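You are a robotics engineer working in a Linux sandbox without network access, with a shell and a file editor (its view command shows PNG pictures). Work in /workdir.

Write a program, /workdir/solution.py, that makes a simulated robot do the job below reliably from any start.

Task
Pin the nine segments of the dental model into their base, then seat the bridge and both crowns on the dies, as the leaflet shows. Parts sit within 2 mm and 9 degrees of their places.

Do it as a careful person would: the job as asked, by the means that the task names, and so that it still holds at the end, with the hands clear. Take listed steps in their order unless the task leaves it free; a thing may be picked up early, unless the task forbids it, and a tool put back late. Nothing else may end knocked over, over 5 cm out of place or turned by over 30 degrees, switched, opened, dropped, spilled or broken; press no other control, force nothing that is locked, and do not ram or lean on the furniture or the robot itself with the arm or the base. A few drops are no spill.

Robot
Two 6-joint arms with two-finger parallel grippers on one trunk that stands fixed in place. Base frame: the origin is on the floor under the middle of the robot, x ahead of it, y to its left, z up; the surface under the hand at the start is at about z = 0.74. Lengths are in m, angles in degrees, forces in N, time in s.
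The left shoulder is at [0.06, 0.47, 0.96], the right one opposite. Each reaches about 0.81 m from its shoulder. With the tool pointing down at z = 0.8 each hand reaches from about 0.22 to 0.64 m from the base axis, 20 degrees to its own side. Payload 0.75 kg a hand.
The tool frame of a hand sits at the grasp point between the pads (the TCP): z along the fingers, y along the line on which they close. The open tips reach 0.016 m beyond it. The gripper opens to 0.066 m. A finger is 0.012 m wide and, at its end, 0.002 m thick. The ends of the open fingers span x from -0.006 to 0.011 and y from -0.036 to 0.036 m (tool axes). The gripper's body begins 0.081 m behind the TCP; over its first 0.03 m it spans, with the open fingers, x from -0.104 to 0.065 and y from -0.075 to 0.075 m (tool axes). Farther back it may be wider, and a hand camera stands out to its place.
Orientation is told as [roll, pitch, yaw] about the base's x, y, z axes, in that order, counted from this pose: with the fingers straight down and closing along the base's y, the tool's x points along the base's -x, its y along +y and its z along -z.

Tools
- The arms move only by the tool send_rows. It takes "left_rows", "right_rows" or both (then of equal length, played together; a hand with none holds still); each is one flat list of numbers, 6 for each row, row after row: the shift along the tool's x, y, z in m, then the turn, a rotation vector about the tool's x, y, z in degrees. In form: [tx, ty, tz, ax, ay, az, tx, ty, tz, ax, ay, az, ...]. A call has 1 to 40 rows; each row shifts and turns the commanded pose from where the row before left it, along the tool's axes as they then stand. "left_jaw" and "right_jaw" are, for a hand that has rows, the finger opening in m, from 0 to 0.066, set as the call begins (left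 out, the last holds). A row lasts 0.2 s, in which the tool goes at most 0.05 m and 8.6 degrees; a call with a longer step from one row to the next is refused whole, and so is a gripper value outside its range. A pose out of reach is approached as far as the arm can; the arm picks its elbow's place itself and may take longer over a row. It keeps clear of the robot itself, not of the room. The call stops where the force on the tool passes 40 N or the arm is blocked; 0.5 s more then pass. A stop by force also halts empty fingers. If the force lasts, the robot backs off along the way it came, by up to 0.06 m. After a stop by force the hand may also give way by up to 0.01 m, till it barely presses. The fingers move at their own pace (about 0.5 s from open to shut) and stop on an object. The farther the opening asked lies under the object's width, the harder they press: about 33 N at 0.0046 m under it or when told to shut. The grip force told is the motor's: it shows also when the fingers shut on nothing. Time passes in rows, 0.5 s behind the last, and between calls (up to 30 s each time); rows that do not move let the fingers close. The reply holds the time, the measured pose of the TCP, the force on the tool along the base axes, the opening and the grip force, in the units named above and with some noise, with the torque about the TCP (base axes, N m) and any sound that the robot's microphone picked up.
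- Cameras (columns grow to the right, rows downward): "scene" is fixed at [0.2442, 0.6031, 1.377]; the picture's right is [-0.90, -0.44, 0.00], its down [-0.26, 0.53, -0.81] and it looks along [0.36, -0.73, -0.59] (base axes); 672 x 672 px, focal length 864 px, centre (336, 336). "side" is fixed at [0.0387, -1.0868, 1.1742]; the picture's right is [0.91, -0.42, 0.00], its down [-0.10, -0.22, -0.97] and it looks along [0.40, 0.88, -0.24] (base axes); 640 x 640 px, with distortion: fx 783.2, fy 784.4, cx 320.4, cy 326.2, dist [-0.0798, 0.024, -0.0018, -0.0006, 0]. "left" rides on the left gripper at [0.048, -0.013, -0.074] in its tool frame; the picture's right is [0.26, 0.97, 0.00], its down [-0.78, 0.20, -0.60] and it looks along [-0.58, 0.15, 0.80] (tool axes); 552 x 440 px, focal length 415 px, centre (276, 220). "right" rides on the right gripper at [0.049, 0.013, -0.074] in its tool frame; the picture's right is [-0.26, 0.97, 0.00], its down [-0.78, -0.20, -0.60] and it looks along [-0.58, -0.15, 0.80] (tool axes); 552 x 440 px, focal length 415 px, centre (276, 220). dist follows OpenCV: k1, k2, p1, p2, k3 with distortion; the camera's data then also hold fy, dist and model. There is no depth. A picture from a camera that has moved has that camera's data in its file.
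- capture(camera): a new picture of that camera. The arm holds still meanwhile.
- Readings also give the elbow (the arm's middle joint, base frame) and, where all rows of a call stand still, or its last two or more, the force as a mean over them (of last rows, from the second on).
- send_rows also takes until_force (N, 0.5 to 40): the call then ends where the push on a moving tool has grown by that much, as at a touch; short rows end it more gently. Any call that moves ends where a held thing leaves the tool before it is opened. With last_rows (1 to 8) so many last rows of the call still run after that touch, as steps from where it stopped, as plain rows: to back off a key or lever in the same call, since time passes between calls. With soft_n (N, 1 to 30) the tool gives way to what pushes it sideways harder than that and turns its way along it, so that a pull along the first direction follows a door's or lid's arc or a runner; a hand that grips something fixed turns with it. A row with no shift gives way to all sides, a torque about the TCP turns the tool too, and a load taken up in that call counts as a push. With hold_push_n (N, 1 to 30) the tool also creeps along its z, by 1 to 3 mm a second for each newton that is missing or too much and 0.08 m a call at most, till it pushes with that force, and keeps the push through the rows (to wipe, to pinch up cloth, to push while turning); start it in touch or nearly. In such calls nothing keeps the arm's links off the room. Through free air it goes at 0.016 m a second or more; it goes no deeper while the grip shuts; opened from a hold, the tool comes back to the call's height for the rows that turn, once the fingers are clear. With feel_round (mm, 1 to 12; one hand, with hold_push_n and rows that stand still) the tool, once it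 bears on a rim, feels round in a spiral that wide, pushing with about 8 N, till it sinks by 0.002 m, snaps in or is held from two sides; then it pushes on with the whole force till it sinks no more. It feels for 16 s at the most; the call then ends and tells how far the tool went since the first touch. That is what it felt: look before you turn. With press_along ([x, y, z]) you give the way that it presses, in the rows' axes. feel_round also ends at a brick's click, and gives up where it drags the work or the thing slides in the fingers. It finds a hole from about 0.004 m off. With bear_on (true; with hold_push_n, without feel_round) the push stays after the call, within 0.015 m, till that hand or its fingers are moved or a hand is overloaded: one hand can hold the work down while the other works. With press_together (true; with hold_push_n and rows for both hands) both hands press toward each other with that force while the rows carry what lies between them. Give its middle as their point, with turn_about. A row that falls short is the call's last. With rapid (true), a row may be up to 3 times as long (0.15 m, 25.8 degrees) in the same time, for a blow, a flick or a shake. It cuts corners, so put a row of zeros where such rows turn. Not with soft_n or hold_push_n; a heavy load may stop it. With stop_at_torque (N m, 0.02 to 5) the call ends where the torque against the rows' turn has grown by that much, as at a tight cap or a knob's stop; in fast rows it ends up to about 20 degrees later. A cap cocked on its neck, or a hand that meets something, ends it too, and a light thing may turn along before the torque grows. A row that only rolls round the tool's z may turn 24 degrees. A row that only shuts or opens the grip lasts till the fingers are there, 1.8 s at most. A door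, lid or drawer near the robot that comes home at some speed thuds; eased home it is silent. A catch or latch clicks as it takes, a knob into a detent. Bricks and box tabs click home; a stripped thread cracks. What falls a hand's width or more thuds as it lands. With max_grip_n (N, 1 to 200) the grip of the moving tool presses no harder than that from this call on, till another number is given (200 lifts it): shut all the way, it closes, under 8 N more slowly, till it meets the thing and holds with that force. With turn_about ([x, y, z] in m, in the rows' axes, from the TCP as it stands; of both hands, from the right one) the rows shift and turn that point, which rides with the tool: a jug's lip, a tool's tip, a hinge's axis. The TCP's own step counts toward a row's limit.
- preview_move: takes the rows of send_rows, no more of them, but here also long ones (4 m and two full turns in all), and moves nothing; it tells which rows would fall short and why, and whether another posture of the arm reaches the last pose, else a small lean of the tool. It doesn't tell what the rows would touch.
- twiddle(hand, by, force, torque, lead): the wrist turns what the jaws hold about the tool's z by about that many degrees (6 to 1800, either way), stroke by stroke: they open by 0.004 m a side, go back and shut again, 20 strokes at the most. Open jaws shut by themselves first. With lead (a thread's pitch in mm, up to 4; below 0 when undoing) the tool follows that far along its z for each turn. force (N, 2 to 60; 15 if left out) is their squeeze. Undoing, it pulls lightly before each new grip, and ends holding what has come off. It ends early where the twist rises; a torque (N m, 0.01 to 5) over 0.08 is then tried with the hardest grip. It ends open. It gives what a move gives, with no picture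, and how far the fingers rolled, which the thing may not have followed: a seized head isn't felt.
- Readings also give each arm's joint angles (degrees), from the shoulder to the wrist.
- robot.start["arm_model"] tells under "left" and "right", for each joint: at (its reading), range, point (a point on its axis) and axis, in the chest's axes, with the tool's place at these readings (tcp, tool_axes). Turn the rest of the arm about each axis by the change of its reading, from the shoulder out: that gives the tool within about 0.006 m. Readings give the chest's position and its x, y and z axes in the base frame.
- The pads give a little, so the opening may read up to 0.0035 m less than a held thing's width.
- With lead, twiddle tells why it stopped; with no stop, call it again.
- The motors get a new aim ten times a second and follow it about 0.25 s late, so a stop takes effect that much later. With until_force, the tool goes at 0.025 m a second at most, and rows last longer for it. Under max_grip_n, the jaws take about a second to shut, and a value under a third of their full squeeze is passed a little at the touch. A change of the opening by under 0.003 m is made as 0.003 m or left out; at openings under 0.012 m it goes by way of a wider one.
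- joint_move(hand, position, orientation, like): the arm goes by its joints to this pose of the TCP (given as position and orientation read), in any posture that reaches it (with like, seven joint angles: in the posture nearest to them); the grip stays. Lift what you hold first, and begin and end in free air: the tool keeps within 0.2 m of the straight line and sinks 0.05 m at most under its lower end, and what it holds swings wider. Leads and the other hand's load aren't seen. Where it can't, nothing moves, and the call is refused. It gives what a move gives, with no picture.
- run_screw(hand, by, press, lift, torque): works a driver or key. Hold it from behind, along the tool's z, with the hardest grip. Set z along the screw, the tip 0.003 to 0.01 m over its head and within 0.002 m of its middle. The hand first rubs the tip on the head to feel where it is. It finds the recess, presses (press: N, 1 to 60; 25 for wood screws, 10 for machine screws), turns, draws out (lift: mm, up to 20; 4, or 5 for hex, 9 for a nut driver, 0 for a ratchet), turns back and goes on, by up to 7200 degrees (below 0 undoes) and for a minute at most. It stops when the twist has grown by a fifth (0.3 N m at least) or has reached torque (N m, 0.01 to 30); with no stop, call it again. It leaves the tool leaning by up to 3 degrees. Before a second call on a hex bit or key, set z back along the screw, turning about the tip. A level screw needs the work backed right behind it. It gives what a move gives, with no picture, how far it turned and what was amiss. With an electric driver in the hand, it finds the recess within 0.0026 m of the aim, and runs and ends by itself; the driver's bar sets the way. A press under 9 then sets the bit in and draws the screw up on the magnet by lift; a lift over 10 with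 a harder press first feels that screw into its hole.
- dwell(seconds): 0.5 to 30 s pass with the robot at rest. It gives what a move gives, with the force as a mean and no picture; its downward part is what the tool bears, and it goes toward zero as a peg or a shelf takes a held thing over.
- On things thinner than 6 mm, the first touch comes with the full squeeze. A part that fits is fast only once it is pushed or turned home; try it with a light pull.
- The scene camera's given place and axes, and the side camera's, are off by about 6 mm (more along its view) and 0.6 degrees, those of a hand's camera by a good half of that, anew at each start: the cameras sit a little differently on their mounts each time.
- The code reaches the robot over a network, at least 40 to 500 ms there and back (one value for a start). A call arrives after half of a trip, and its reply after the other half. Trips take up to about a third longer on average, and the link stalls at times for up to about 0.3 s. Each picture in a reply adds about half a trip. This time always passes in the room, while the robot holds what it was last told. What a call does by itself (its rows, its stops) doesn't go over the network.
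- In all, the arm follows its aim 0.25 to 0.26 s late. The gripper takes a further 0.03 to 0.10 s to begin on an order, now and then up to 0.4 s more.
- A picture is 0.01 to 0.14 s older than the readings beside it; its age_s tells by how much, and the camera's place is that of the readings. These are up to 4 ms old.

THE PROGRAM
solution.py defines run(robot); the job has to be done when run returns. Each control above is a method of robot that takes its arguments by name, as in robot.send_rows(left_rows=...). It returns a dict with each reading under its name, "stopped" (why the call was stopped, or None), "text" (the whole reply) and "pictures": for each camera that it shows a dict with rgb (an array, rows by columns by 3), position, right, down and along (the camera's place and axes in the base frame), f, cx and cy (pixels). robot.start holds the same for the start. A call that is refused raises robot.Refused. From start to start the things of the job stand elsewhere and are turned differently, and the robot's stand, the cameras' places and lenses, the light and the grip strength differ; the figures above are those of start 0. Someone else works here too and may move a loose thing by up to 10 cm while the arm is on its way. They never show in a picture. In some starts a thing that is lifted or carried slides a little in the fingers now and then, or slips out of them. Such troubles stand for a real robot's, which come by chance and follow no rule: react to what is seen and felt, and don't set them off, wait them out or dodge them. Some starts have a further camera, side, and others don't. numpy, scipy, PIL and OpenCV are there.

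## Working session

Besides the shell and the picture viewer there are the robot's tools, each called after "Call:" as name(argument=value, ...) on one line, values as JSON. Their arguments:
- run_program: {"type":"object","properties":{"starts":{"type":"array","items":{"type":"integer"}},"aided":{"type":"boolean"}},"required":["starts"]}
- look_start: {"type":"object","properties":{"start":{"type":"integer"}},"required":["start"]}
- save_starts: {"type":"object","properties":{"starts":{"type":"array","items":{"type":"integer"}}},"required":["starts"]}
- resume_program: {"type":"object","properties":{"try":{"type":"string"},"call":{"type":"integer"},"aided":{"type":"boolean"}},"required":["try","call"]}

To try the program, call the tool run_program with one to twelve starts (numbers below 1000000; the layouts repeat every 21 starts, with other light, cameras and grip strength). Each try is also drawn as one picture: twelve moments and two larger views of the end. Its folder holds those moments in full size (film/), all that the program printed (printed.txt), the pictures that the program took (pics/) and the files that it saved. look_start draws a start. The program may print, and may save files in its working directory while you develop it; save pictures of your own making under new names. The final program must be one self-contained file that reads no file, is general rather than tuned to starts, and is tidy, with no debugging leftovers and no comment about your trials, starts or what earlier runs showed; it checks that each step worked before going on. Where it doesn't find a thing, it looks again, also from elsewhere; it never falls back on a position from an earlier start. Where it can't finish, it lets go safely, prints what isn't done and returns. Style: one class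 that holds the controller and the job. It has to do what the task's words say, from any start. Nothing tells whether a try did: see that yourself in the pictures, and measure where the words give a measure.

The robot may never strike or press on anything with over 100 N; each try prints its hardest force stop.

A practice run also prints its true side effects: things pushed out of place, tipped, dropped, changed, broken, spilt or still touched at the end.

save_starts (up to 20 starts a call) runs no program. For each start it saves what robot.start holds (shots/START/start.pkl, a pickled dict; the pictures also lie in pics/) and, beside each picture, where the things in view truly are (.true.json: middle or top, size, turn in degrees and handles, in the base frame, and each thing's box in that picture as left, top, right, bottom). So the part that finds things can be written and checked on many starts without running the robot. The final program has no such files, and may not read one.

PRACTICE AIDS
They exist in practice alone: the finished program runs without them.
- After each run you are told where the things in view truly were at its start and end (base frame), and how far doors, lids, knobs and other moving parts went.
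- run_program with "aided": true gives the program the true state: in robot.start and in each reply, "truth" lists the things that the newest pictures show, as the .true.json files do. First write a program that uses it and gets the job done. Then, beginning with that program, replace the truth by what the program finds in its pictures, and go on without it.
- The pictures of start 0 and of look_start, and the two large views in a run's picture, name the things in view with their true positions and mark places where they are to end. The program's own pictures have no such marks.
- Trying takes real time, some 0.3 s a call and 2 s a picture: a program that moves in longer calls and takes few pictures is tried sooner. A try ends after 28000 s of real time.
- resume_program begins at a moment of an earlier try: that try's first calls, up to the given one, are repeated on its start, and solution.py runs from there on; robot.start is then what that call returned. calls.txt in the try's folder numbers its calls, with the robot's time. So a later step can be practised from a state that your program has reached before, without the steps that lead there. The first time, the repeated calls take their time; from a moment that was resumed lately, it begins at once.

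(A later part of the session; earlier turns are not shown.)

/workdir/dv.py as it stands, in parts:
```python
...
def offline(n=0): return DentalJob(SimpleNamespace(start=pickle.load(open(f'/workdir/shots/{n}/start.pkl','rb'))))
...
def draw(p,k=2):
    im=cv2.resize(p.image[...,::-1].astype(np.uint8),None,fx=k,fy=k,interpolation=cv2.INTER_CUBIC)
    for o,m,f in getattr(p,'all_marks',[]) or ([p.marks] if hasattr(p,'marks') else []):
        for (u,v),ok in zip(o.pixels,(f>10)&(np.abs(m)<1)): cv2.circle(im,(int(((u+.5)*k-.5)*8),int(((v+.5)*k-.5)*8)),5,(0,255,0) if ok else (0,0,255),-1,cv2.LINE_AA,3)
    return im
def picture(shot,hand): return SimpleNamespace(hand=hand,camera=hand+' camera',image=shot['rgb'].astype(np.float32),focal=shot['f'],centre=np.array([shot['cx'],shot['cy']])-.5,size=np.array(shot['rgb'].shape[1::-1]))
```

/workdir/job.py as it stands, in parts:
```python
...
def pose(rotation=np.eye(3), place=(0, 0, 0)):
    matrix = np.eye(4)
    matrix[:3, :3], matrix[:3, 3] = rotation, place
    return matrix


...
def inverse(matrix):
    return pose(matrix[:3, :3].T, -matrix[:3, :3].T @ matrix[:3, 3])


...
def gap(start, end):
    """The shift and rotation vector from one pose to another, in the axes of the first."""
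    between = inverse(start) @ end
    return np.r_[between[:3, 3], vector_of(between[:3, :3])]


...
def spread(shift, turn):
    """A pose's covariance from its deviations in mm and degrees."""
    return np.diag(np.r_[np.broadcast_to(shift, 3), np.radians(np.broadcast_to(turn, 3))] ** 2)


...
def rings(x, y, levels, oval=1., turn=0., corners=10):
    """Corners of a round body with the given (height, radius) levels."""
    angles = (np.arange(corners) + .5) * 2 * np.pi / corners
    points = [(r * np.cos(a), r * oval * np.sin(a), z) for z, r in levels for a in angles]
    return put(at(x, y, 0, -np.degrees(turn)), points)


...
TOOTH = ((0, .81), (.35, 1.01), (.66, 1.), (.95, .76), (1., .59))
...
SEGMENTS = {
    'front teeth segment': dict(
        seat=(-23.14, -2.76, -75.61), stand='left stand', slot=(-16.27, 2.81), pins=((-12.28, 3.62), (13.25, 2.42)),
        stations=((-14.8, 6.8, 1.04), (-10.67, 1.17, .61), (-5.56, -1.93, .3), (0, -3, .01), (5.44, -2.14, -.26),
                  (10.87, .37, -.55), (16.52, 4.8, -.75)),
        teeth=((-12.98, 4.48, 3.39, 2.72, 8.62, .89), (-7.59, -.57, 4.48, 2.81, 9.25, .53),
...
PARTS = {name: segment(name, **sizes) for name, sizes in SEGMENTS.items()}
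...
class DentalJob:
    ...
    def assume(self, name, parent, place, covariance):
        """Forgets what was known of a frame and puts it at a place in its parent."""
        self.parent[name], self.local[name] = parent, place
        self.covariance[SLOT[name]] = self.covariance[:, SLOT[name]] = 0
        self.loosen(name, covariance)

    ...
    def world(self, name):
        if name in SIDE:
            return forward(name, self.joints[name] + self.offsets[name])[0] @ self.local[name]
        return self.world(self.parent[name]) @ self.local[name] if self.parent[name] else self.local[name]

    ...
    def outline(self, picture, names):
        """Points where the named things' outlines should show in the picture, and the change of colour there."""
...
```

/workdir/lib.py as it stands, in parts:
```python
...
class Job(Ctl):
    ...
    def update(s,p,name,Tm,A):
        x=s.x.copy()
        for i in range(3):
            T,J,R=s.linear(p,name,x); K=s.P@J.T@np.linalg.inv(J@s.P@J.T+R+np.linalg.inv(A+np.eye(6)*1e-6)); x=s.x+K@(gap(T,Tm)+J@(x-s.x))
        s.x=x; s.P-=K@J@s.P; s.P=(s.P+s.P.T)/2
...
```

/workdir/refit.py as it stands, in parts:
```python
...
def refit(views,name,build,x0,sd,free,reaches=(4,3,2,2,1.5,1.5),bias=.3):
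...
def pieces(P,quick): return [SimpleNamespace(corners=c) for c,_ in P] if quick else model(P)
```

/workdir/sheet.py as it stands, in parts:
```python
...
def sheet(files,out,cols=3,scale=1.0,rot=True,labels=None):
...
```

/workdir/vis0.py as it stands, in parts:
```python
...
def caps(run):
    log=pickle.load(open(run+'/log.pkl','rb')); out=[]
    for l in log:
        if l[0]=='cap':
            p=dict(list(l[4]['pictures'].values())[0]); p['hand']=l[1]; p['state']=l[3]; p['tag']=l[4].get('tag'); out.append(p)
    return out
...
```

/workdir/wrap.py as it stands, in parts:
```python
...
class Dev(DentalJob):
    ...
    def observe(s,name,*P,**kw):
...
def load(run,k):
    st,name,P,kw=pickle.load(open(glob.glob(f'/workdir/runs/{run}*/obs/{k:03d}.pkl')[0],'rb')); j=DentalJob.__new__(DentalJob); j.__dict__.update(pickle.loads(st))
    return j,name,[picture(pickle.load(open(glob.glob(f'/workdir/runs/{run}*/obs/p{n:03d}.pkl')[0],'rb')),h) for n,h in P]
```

View /workdir/tmp/a.png

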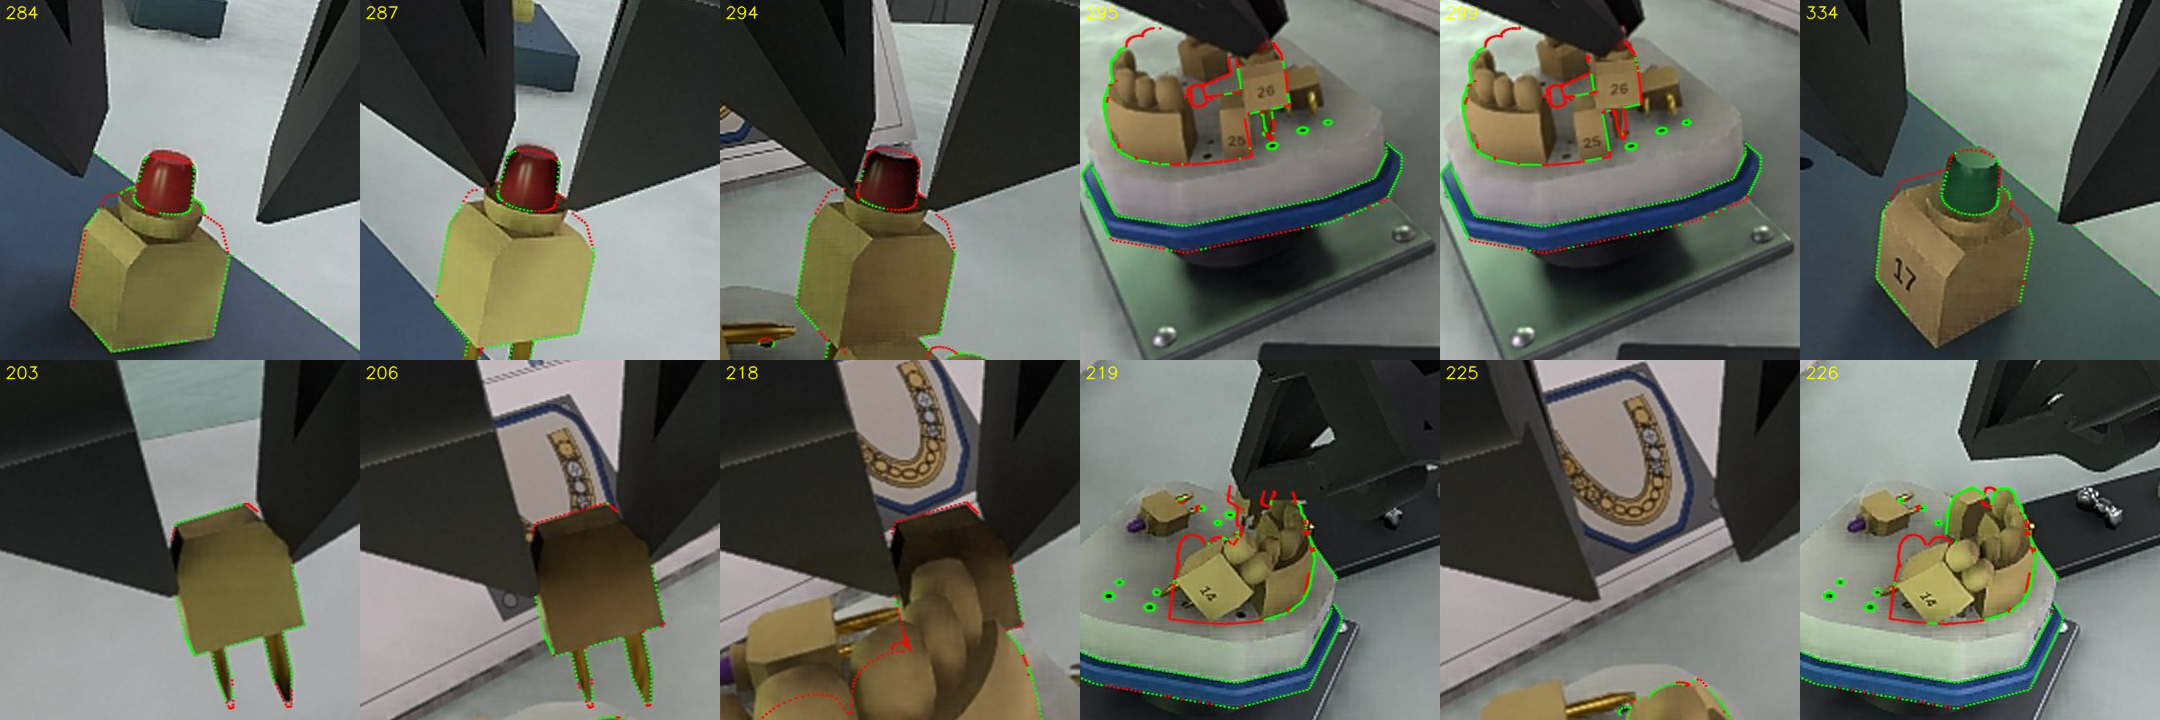

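```bash
cd /workdir && cat > fitp.py <<'E'
from refit import *
from wrap import load
import copy
def old_views():
    a=sys.argv; sys.argv=['x']; from vis0 import caps; sys.argv=a
    C=[c for c in caps('runs/009_start5') if 0.76<c['tag'][0][2]<0.78]; cams=pickle.load(open('tmp/parts.pkl','rb'))[1]; out=[]
    for c,(R,t) in zip(C,cams):
        h=c['hand']; j=offline(5); st=h+' stand'; j.assume(st,None,j.world(h+' camera')@inverse(pose(R,t)),spread(.3,.3))
        for k,p in PARTS.items():
            if p.support==st: j.assume(k,st,p.slot,spread(.2,.5))
        out.append((j,picture(c,h)))
    return out
def new_views(name,runs):
    out=[]
    for run in runs:
        d=glob.glob(f'runs/{run}*')[0]
        for line in open(d+'/full.txt'):
            w=line.split()
            if len(w)>3 and w[0][0]=='o' and w[0][1:].isdigit() and 'FAIL' not in line and float(w[3].split('/')[0])>.68 and w[2] in(name.split()[0],PARTS[name].support.split()[0]):
                j,n,P=load(run,int(w[0][1:]))
                if n==name or j.parent.get(name)==n:
                    if np.linalg.norm(gap(j.world(P[0].camera),j.world(name))[:3])<170 and j.observe(n,*P): out.append((j,P[0]))
    return out
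def params(S):
    P={'w0':(6.78,.5),'h1':(10.17,2),'w2':(4.69,1),'h2':(14.14,2)}
    for i,s in enumerate(S['stations']):
        end=i in(0,len(S['stations'])-1); P.update({f'sx{i}':(s[0],.3 if end else .02),f'sy{i}':(s[1],.02 if end and len(S['stations'])<4 else .2),f'sa{i}':(s[2],.03)})
    for i,t in enumerate(S.get('teeth',())): P.update({f't{i}{n}':(v,.05 if n=='r' else .4) for n,v in zip('xyabhr',t)})
    if 'teeth' in S:
        for i,(z,r) in enumerate(TOOTH): P.update({f'z{i}':(z,.001 if i in(0,4) else .05),f'r{i}':(r,.001 if i==2 else .05)})
    if 'die' in S:
        x,y,s,c=S['die']; P.update(dx=(x,.3),dy=(y,.3),c0=(.8*c,1),c1=(c,1),cz=(15.06,1),cov=(1,.1),s0=(s,.5),s1=(s-.46,.5),sz=(19.8,1),sov=(1,.1))
    for i,(p,r,z,t) in enumerate(zip(S['pins'],(1.25,.85),(-7,-6),(-10.5,-9))): P.update({f'p{i}x':(p[0],.1),f'p{i}y':(p[1],.1),f'p{i}r':(r,.3),f'p{i}z':(z,2),f'p{i}t':(t,2),f'p{i}s':(.3,.2)})
    return P
def builder(name,S,names):
    def build(x,quick=False):
        p=dict(zip(names,x)); G=np.array([(-p['w0'],0),(p['w0'],0),(-p['w0'],p['h1']),(p['w0'],p['h1']),(-p['w2'],p['h2']),(p['w2'],p['h2'])])
        sec=[np.c_[x+G[:,0]*np.sin(a),y+G[:,0]*np.cos(a),G[:,1]] for x,y,a in [(p[f'sx{i}'],p[f'sy{i}'],p[f'sa{i}']) for i in range(len(S['stations']))]]
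        L=[(np.vstack(s),'tan') for s in zip(sec,sec[1:])]+[(rings(p[f'p{i}x'],p[f'p{i}y'],((0,p[f'p{i}r']),(p[f'p{i}z'],p[f'p{i}r']),(p[f'p{i}t'],p[f'p{i}s']))),'tan') for i in(0,1)]
        for i in range(len(S.get('teeth',()))):
            x,y,a,b,h,r=[p[f't{i}{n}'] for n in 'xyabhr']; L.append((rings(x,y,[(p['h2']+p[f'z{k}']*h,p[f'r{k}']*a) for k in range(5)],b/a,r),'tan'))
        if 'die' in S: L+=[(rings(p['dx'],p['dy'],((p['h2'],p['c0']),(p['cz'],p['c1'])),p['cov'],corners=12),'tan'),(rings(p['dx'],p['dy'],((p['cz'],p['s0']),(p['sz'],p['s1'])),p['sov'],corners=16),name.split()[0])]
        return pieces(L,quick)
    return build
if __name__=='__main__':
    OLD=old_views(); ims=[]
    for name in SEGMENTS:
        if name.split()[0] not in sys.argv[2:]: continue
        V=[(copy.deepcopy(j),p) for j,p in OLD if name in j.local and len(j.outline(p,[name]).points)>40]; N=new_views(name,sys.argv[1].split(',')); N=[(j,p) for j,p in N if len(j.outline(p,[name]).points)>40]
        P=params(SEGMENTS[name]); sys.stdout=open('/dev/null','w'); x,e=refit(V+N,name,builder(name,SEGMENTS[name],list(P)),np.array([v[0] for v in P.values()]),[v[1] for v in P.values()],spread(.4,1),reaches=(6,5,4,3,2,2,1.5),bias=.2); sys.stdout=sys.__stdout__
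        print(name,len(V),len(N),'good %.2f'%np.mean([p.marks[0].weights@((p.marks[2]>10)&(abs(p.marks[1])<1))/p.marks[0].weights.sum() for j,p in V+N]),' '.join('%s=%.2f'%kv for kv in zip(P,x)))
        for j,p in (N[-1:]+V[3:4]+V[8:9])[:2]:
            c=np.clip((p.marks[0].pixels.mean(0)*4).astype(int),220,[1988,1540]); ims.append(draw(p,4)[c[1]-220:c[1]+220,c[0]-220:c[0]+220])
    from sheet import sheet; sheet(ims,'tmp/a.png',5,.9)
E
time python3 fitp.py 021 red green blue purple bare
```

```text
purple die 21 5 good 0.94 w0=6.78 h1=10.14 w2=4.52 h2=12.60 sx0=-3.57 sy0=0.00 sa0=0.07 sx1=3.71 sy1=-0.00 sa1=-0.06 dx=0.01 dy=0.14 c0=3.28 c1=3.53 cz=14.98 cov=1.02 s0=1.96 s1=1.68 sz=19.65 sov=1.02 p0x=0.02 p0y=-3.63 p0r=1.40 p0z=-8.05 p0t=-11.53 p0s=0.40 p1x=-0.04 p1y=3.66 p1r=0.90 p1z=-4.65 p1t=-9.04 p1s=0.33
bare ridge segment 17 7 good 0.94 w0=6.77 h1=10.12 w2=4.53 h2=14.01 sx0=-3.39 sy0=-0.00 sa0=0.05 sx1=3.54 sy1=0.00 sa1=-0.05 p0x=-0.01 p0y=-3.58 p0r=1.18 p0z=-7.29 p0t=-10.76 p0s=0.40 p1x=0.01 p1y=3.62 p1r=0.80 p1z=-4.53 p1t=-8.13 p1s=0.37
blue die 23 17 good 0.89 w0=6.76 h1=10.17 w2=4.67 h2=12.61 sx0=-5.53 sy0=-0.00 sa0=0.05 sx1=5.32 sy1=0.00 sa1=-0.06 dx=-0.12 dy=0.16 c0=4.91 c1=5.16 cz=15.05 cov=0.99 s0=3.42 s1=2.95 sz=20.10 sov=1.00 p0x=0.01 p0y=-3.61 p0r=1.05 p0z=-7.62 p0t=-10.85 p0s=0.39 p1x=-0.00 p1y=3.60 p1r=0.69 p1z=-4.78 p1t=-8.64 p1s=0.32
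red die 19 4 good 0.93 w0=6.75 h1=9.99 w2=4.53 h2=12.44 sx0=-5.44 sy0=-0.00 sa0=0.06 sx1=5.38 sy1=0.00 sa1=-0.05 dx=-0.05 dy=0.11 c0=4.33 c1=5.10 cz=14.88 cov=1.01 s0=3.39 s1=2.98 sz=19.71 sov=1.01 p0x=-0.02 p0y=-3.57 p0r=1.14 p0z=-7.35 p0t=-10.99 p0s=0.35 p1x=0.04 p1y=3.60 p1r=0.71 p1z=-5.53 p1t=-8.60 p1s=0.24
green die 18 18 good 0.96 w0=6.80 h1=10.07 w2=4.54 h2=12.60 sx0=-6.30 sy0=0.00 sa0=0.06 sx1=6.27 sy1=-0.00 sa1=-0.06 dx=0.92 dy=0.06 c0=4.60 c1=5.09 cz=15.00 cov=1.00 s0=3.42 s1=3.01 sz=19.99 sov=0.99 p0x=0.03 p0y=-3.50 p0r=0.94 p0z=-7.69 p0t=-11.29 p0s=0.26 p1x=-0.00 p1y=3.54 p1r=0.85 p1z=-6.00 p1t=-9.00 p1s=0.30
real	0m31.360s
user	0m43.696s
sys	0m1.434s
```

View /workdir/tmp/a.png

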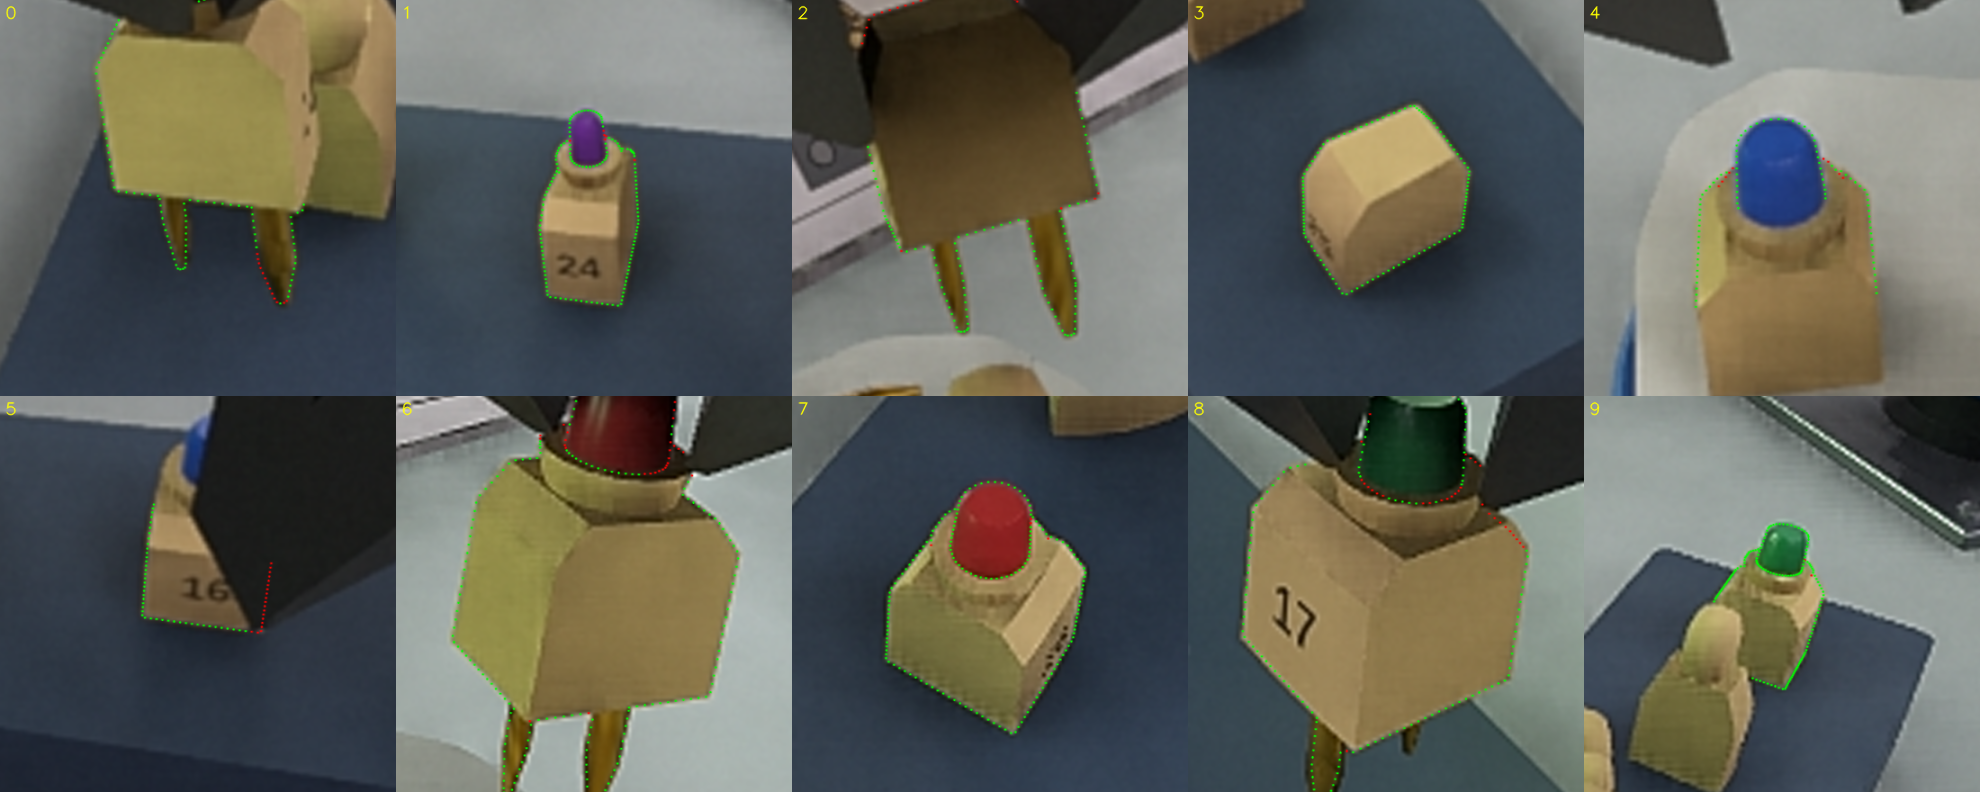

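```bash
cd /workdir && ls
```

```text
__pycache__
an1.py
an2.py
an3.py
an4.py
an5.py
an6.py
an7.py
an8.py
an9.py
core.py
crop.py
dev.py
dv.py
edge.py
fitb.py
fitbase.py
fitbase2.py
fiterr.py
fitfinger.py
fitp.py
fitparts.py
fitring.py
job.py
kin.py
lib.py
model0.py
pics
plot.py
reach.py
reach2.py
rect.py
refit.py
runs
seats.py
sheet.py
shots
solution.py
start0
t.py
tmp
top.py
tplan.py
v.py
vis0.py
wrap.py
```

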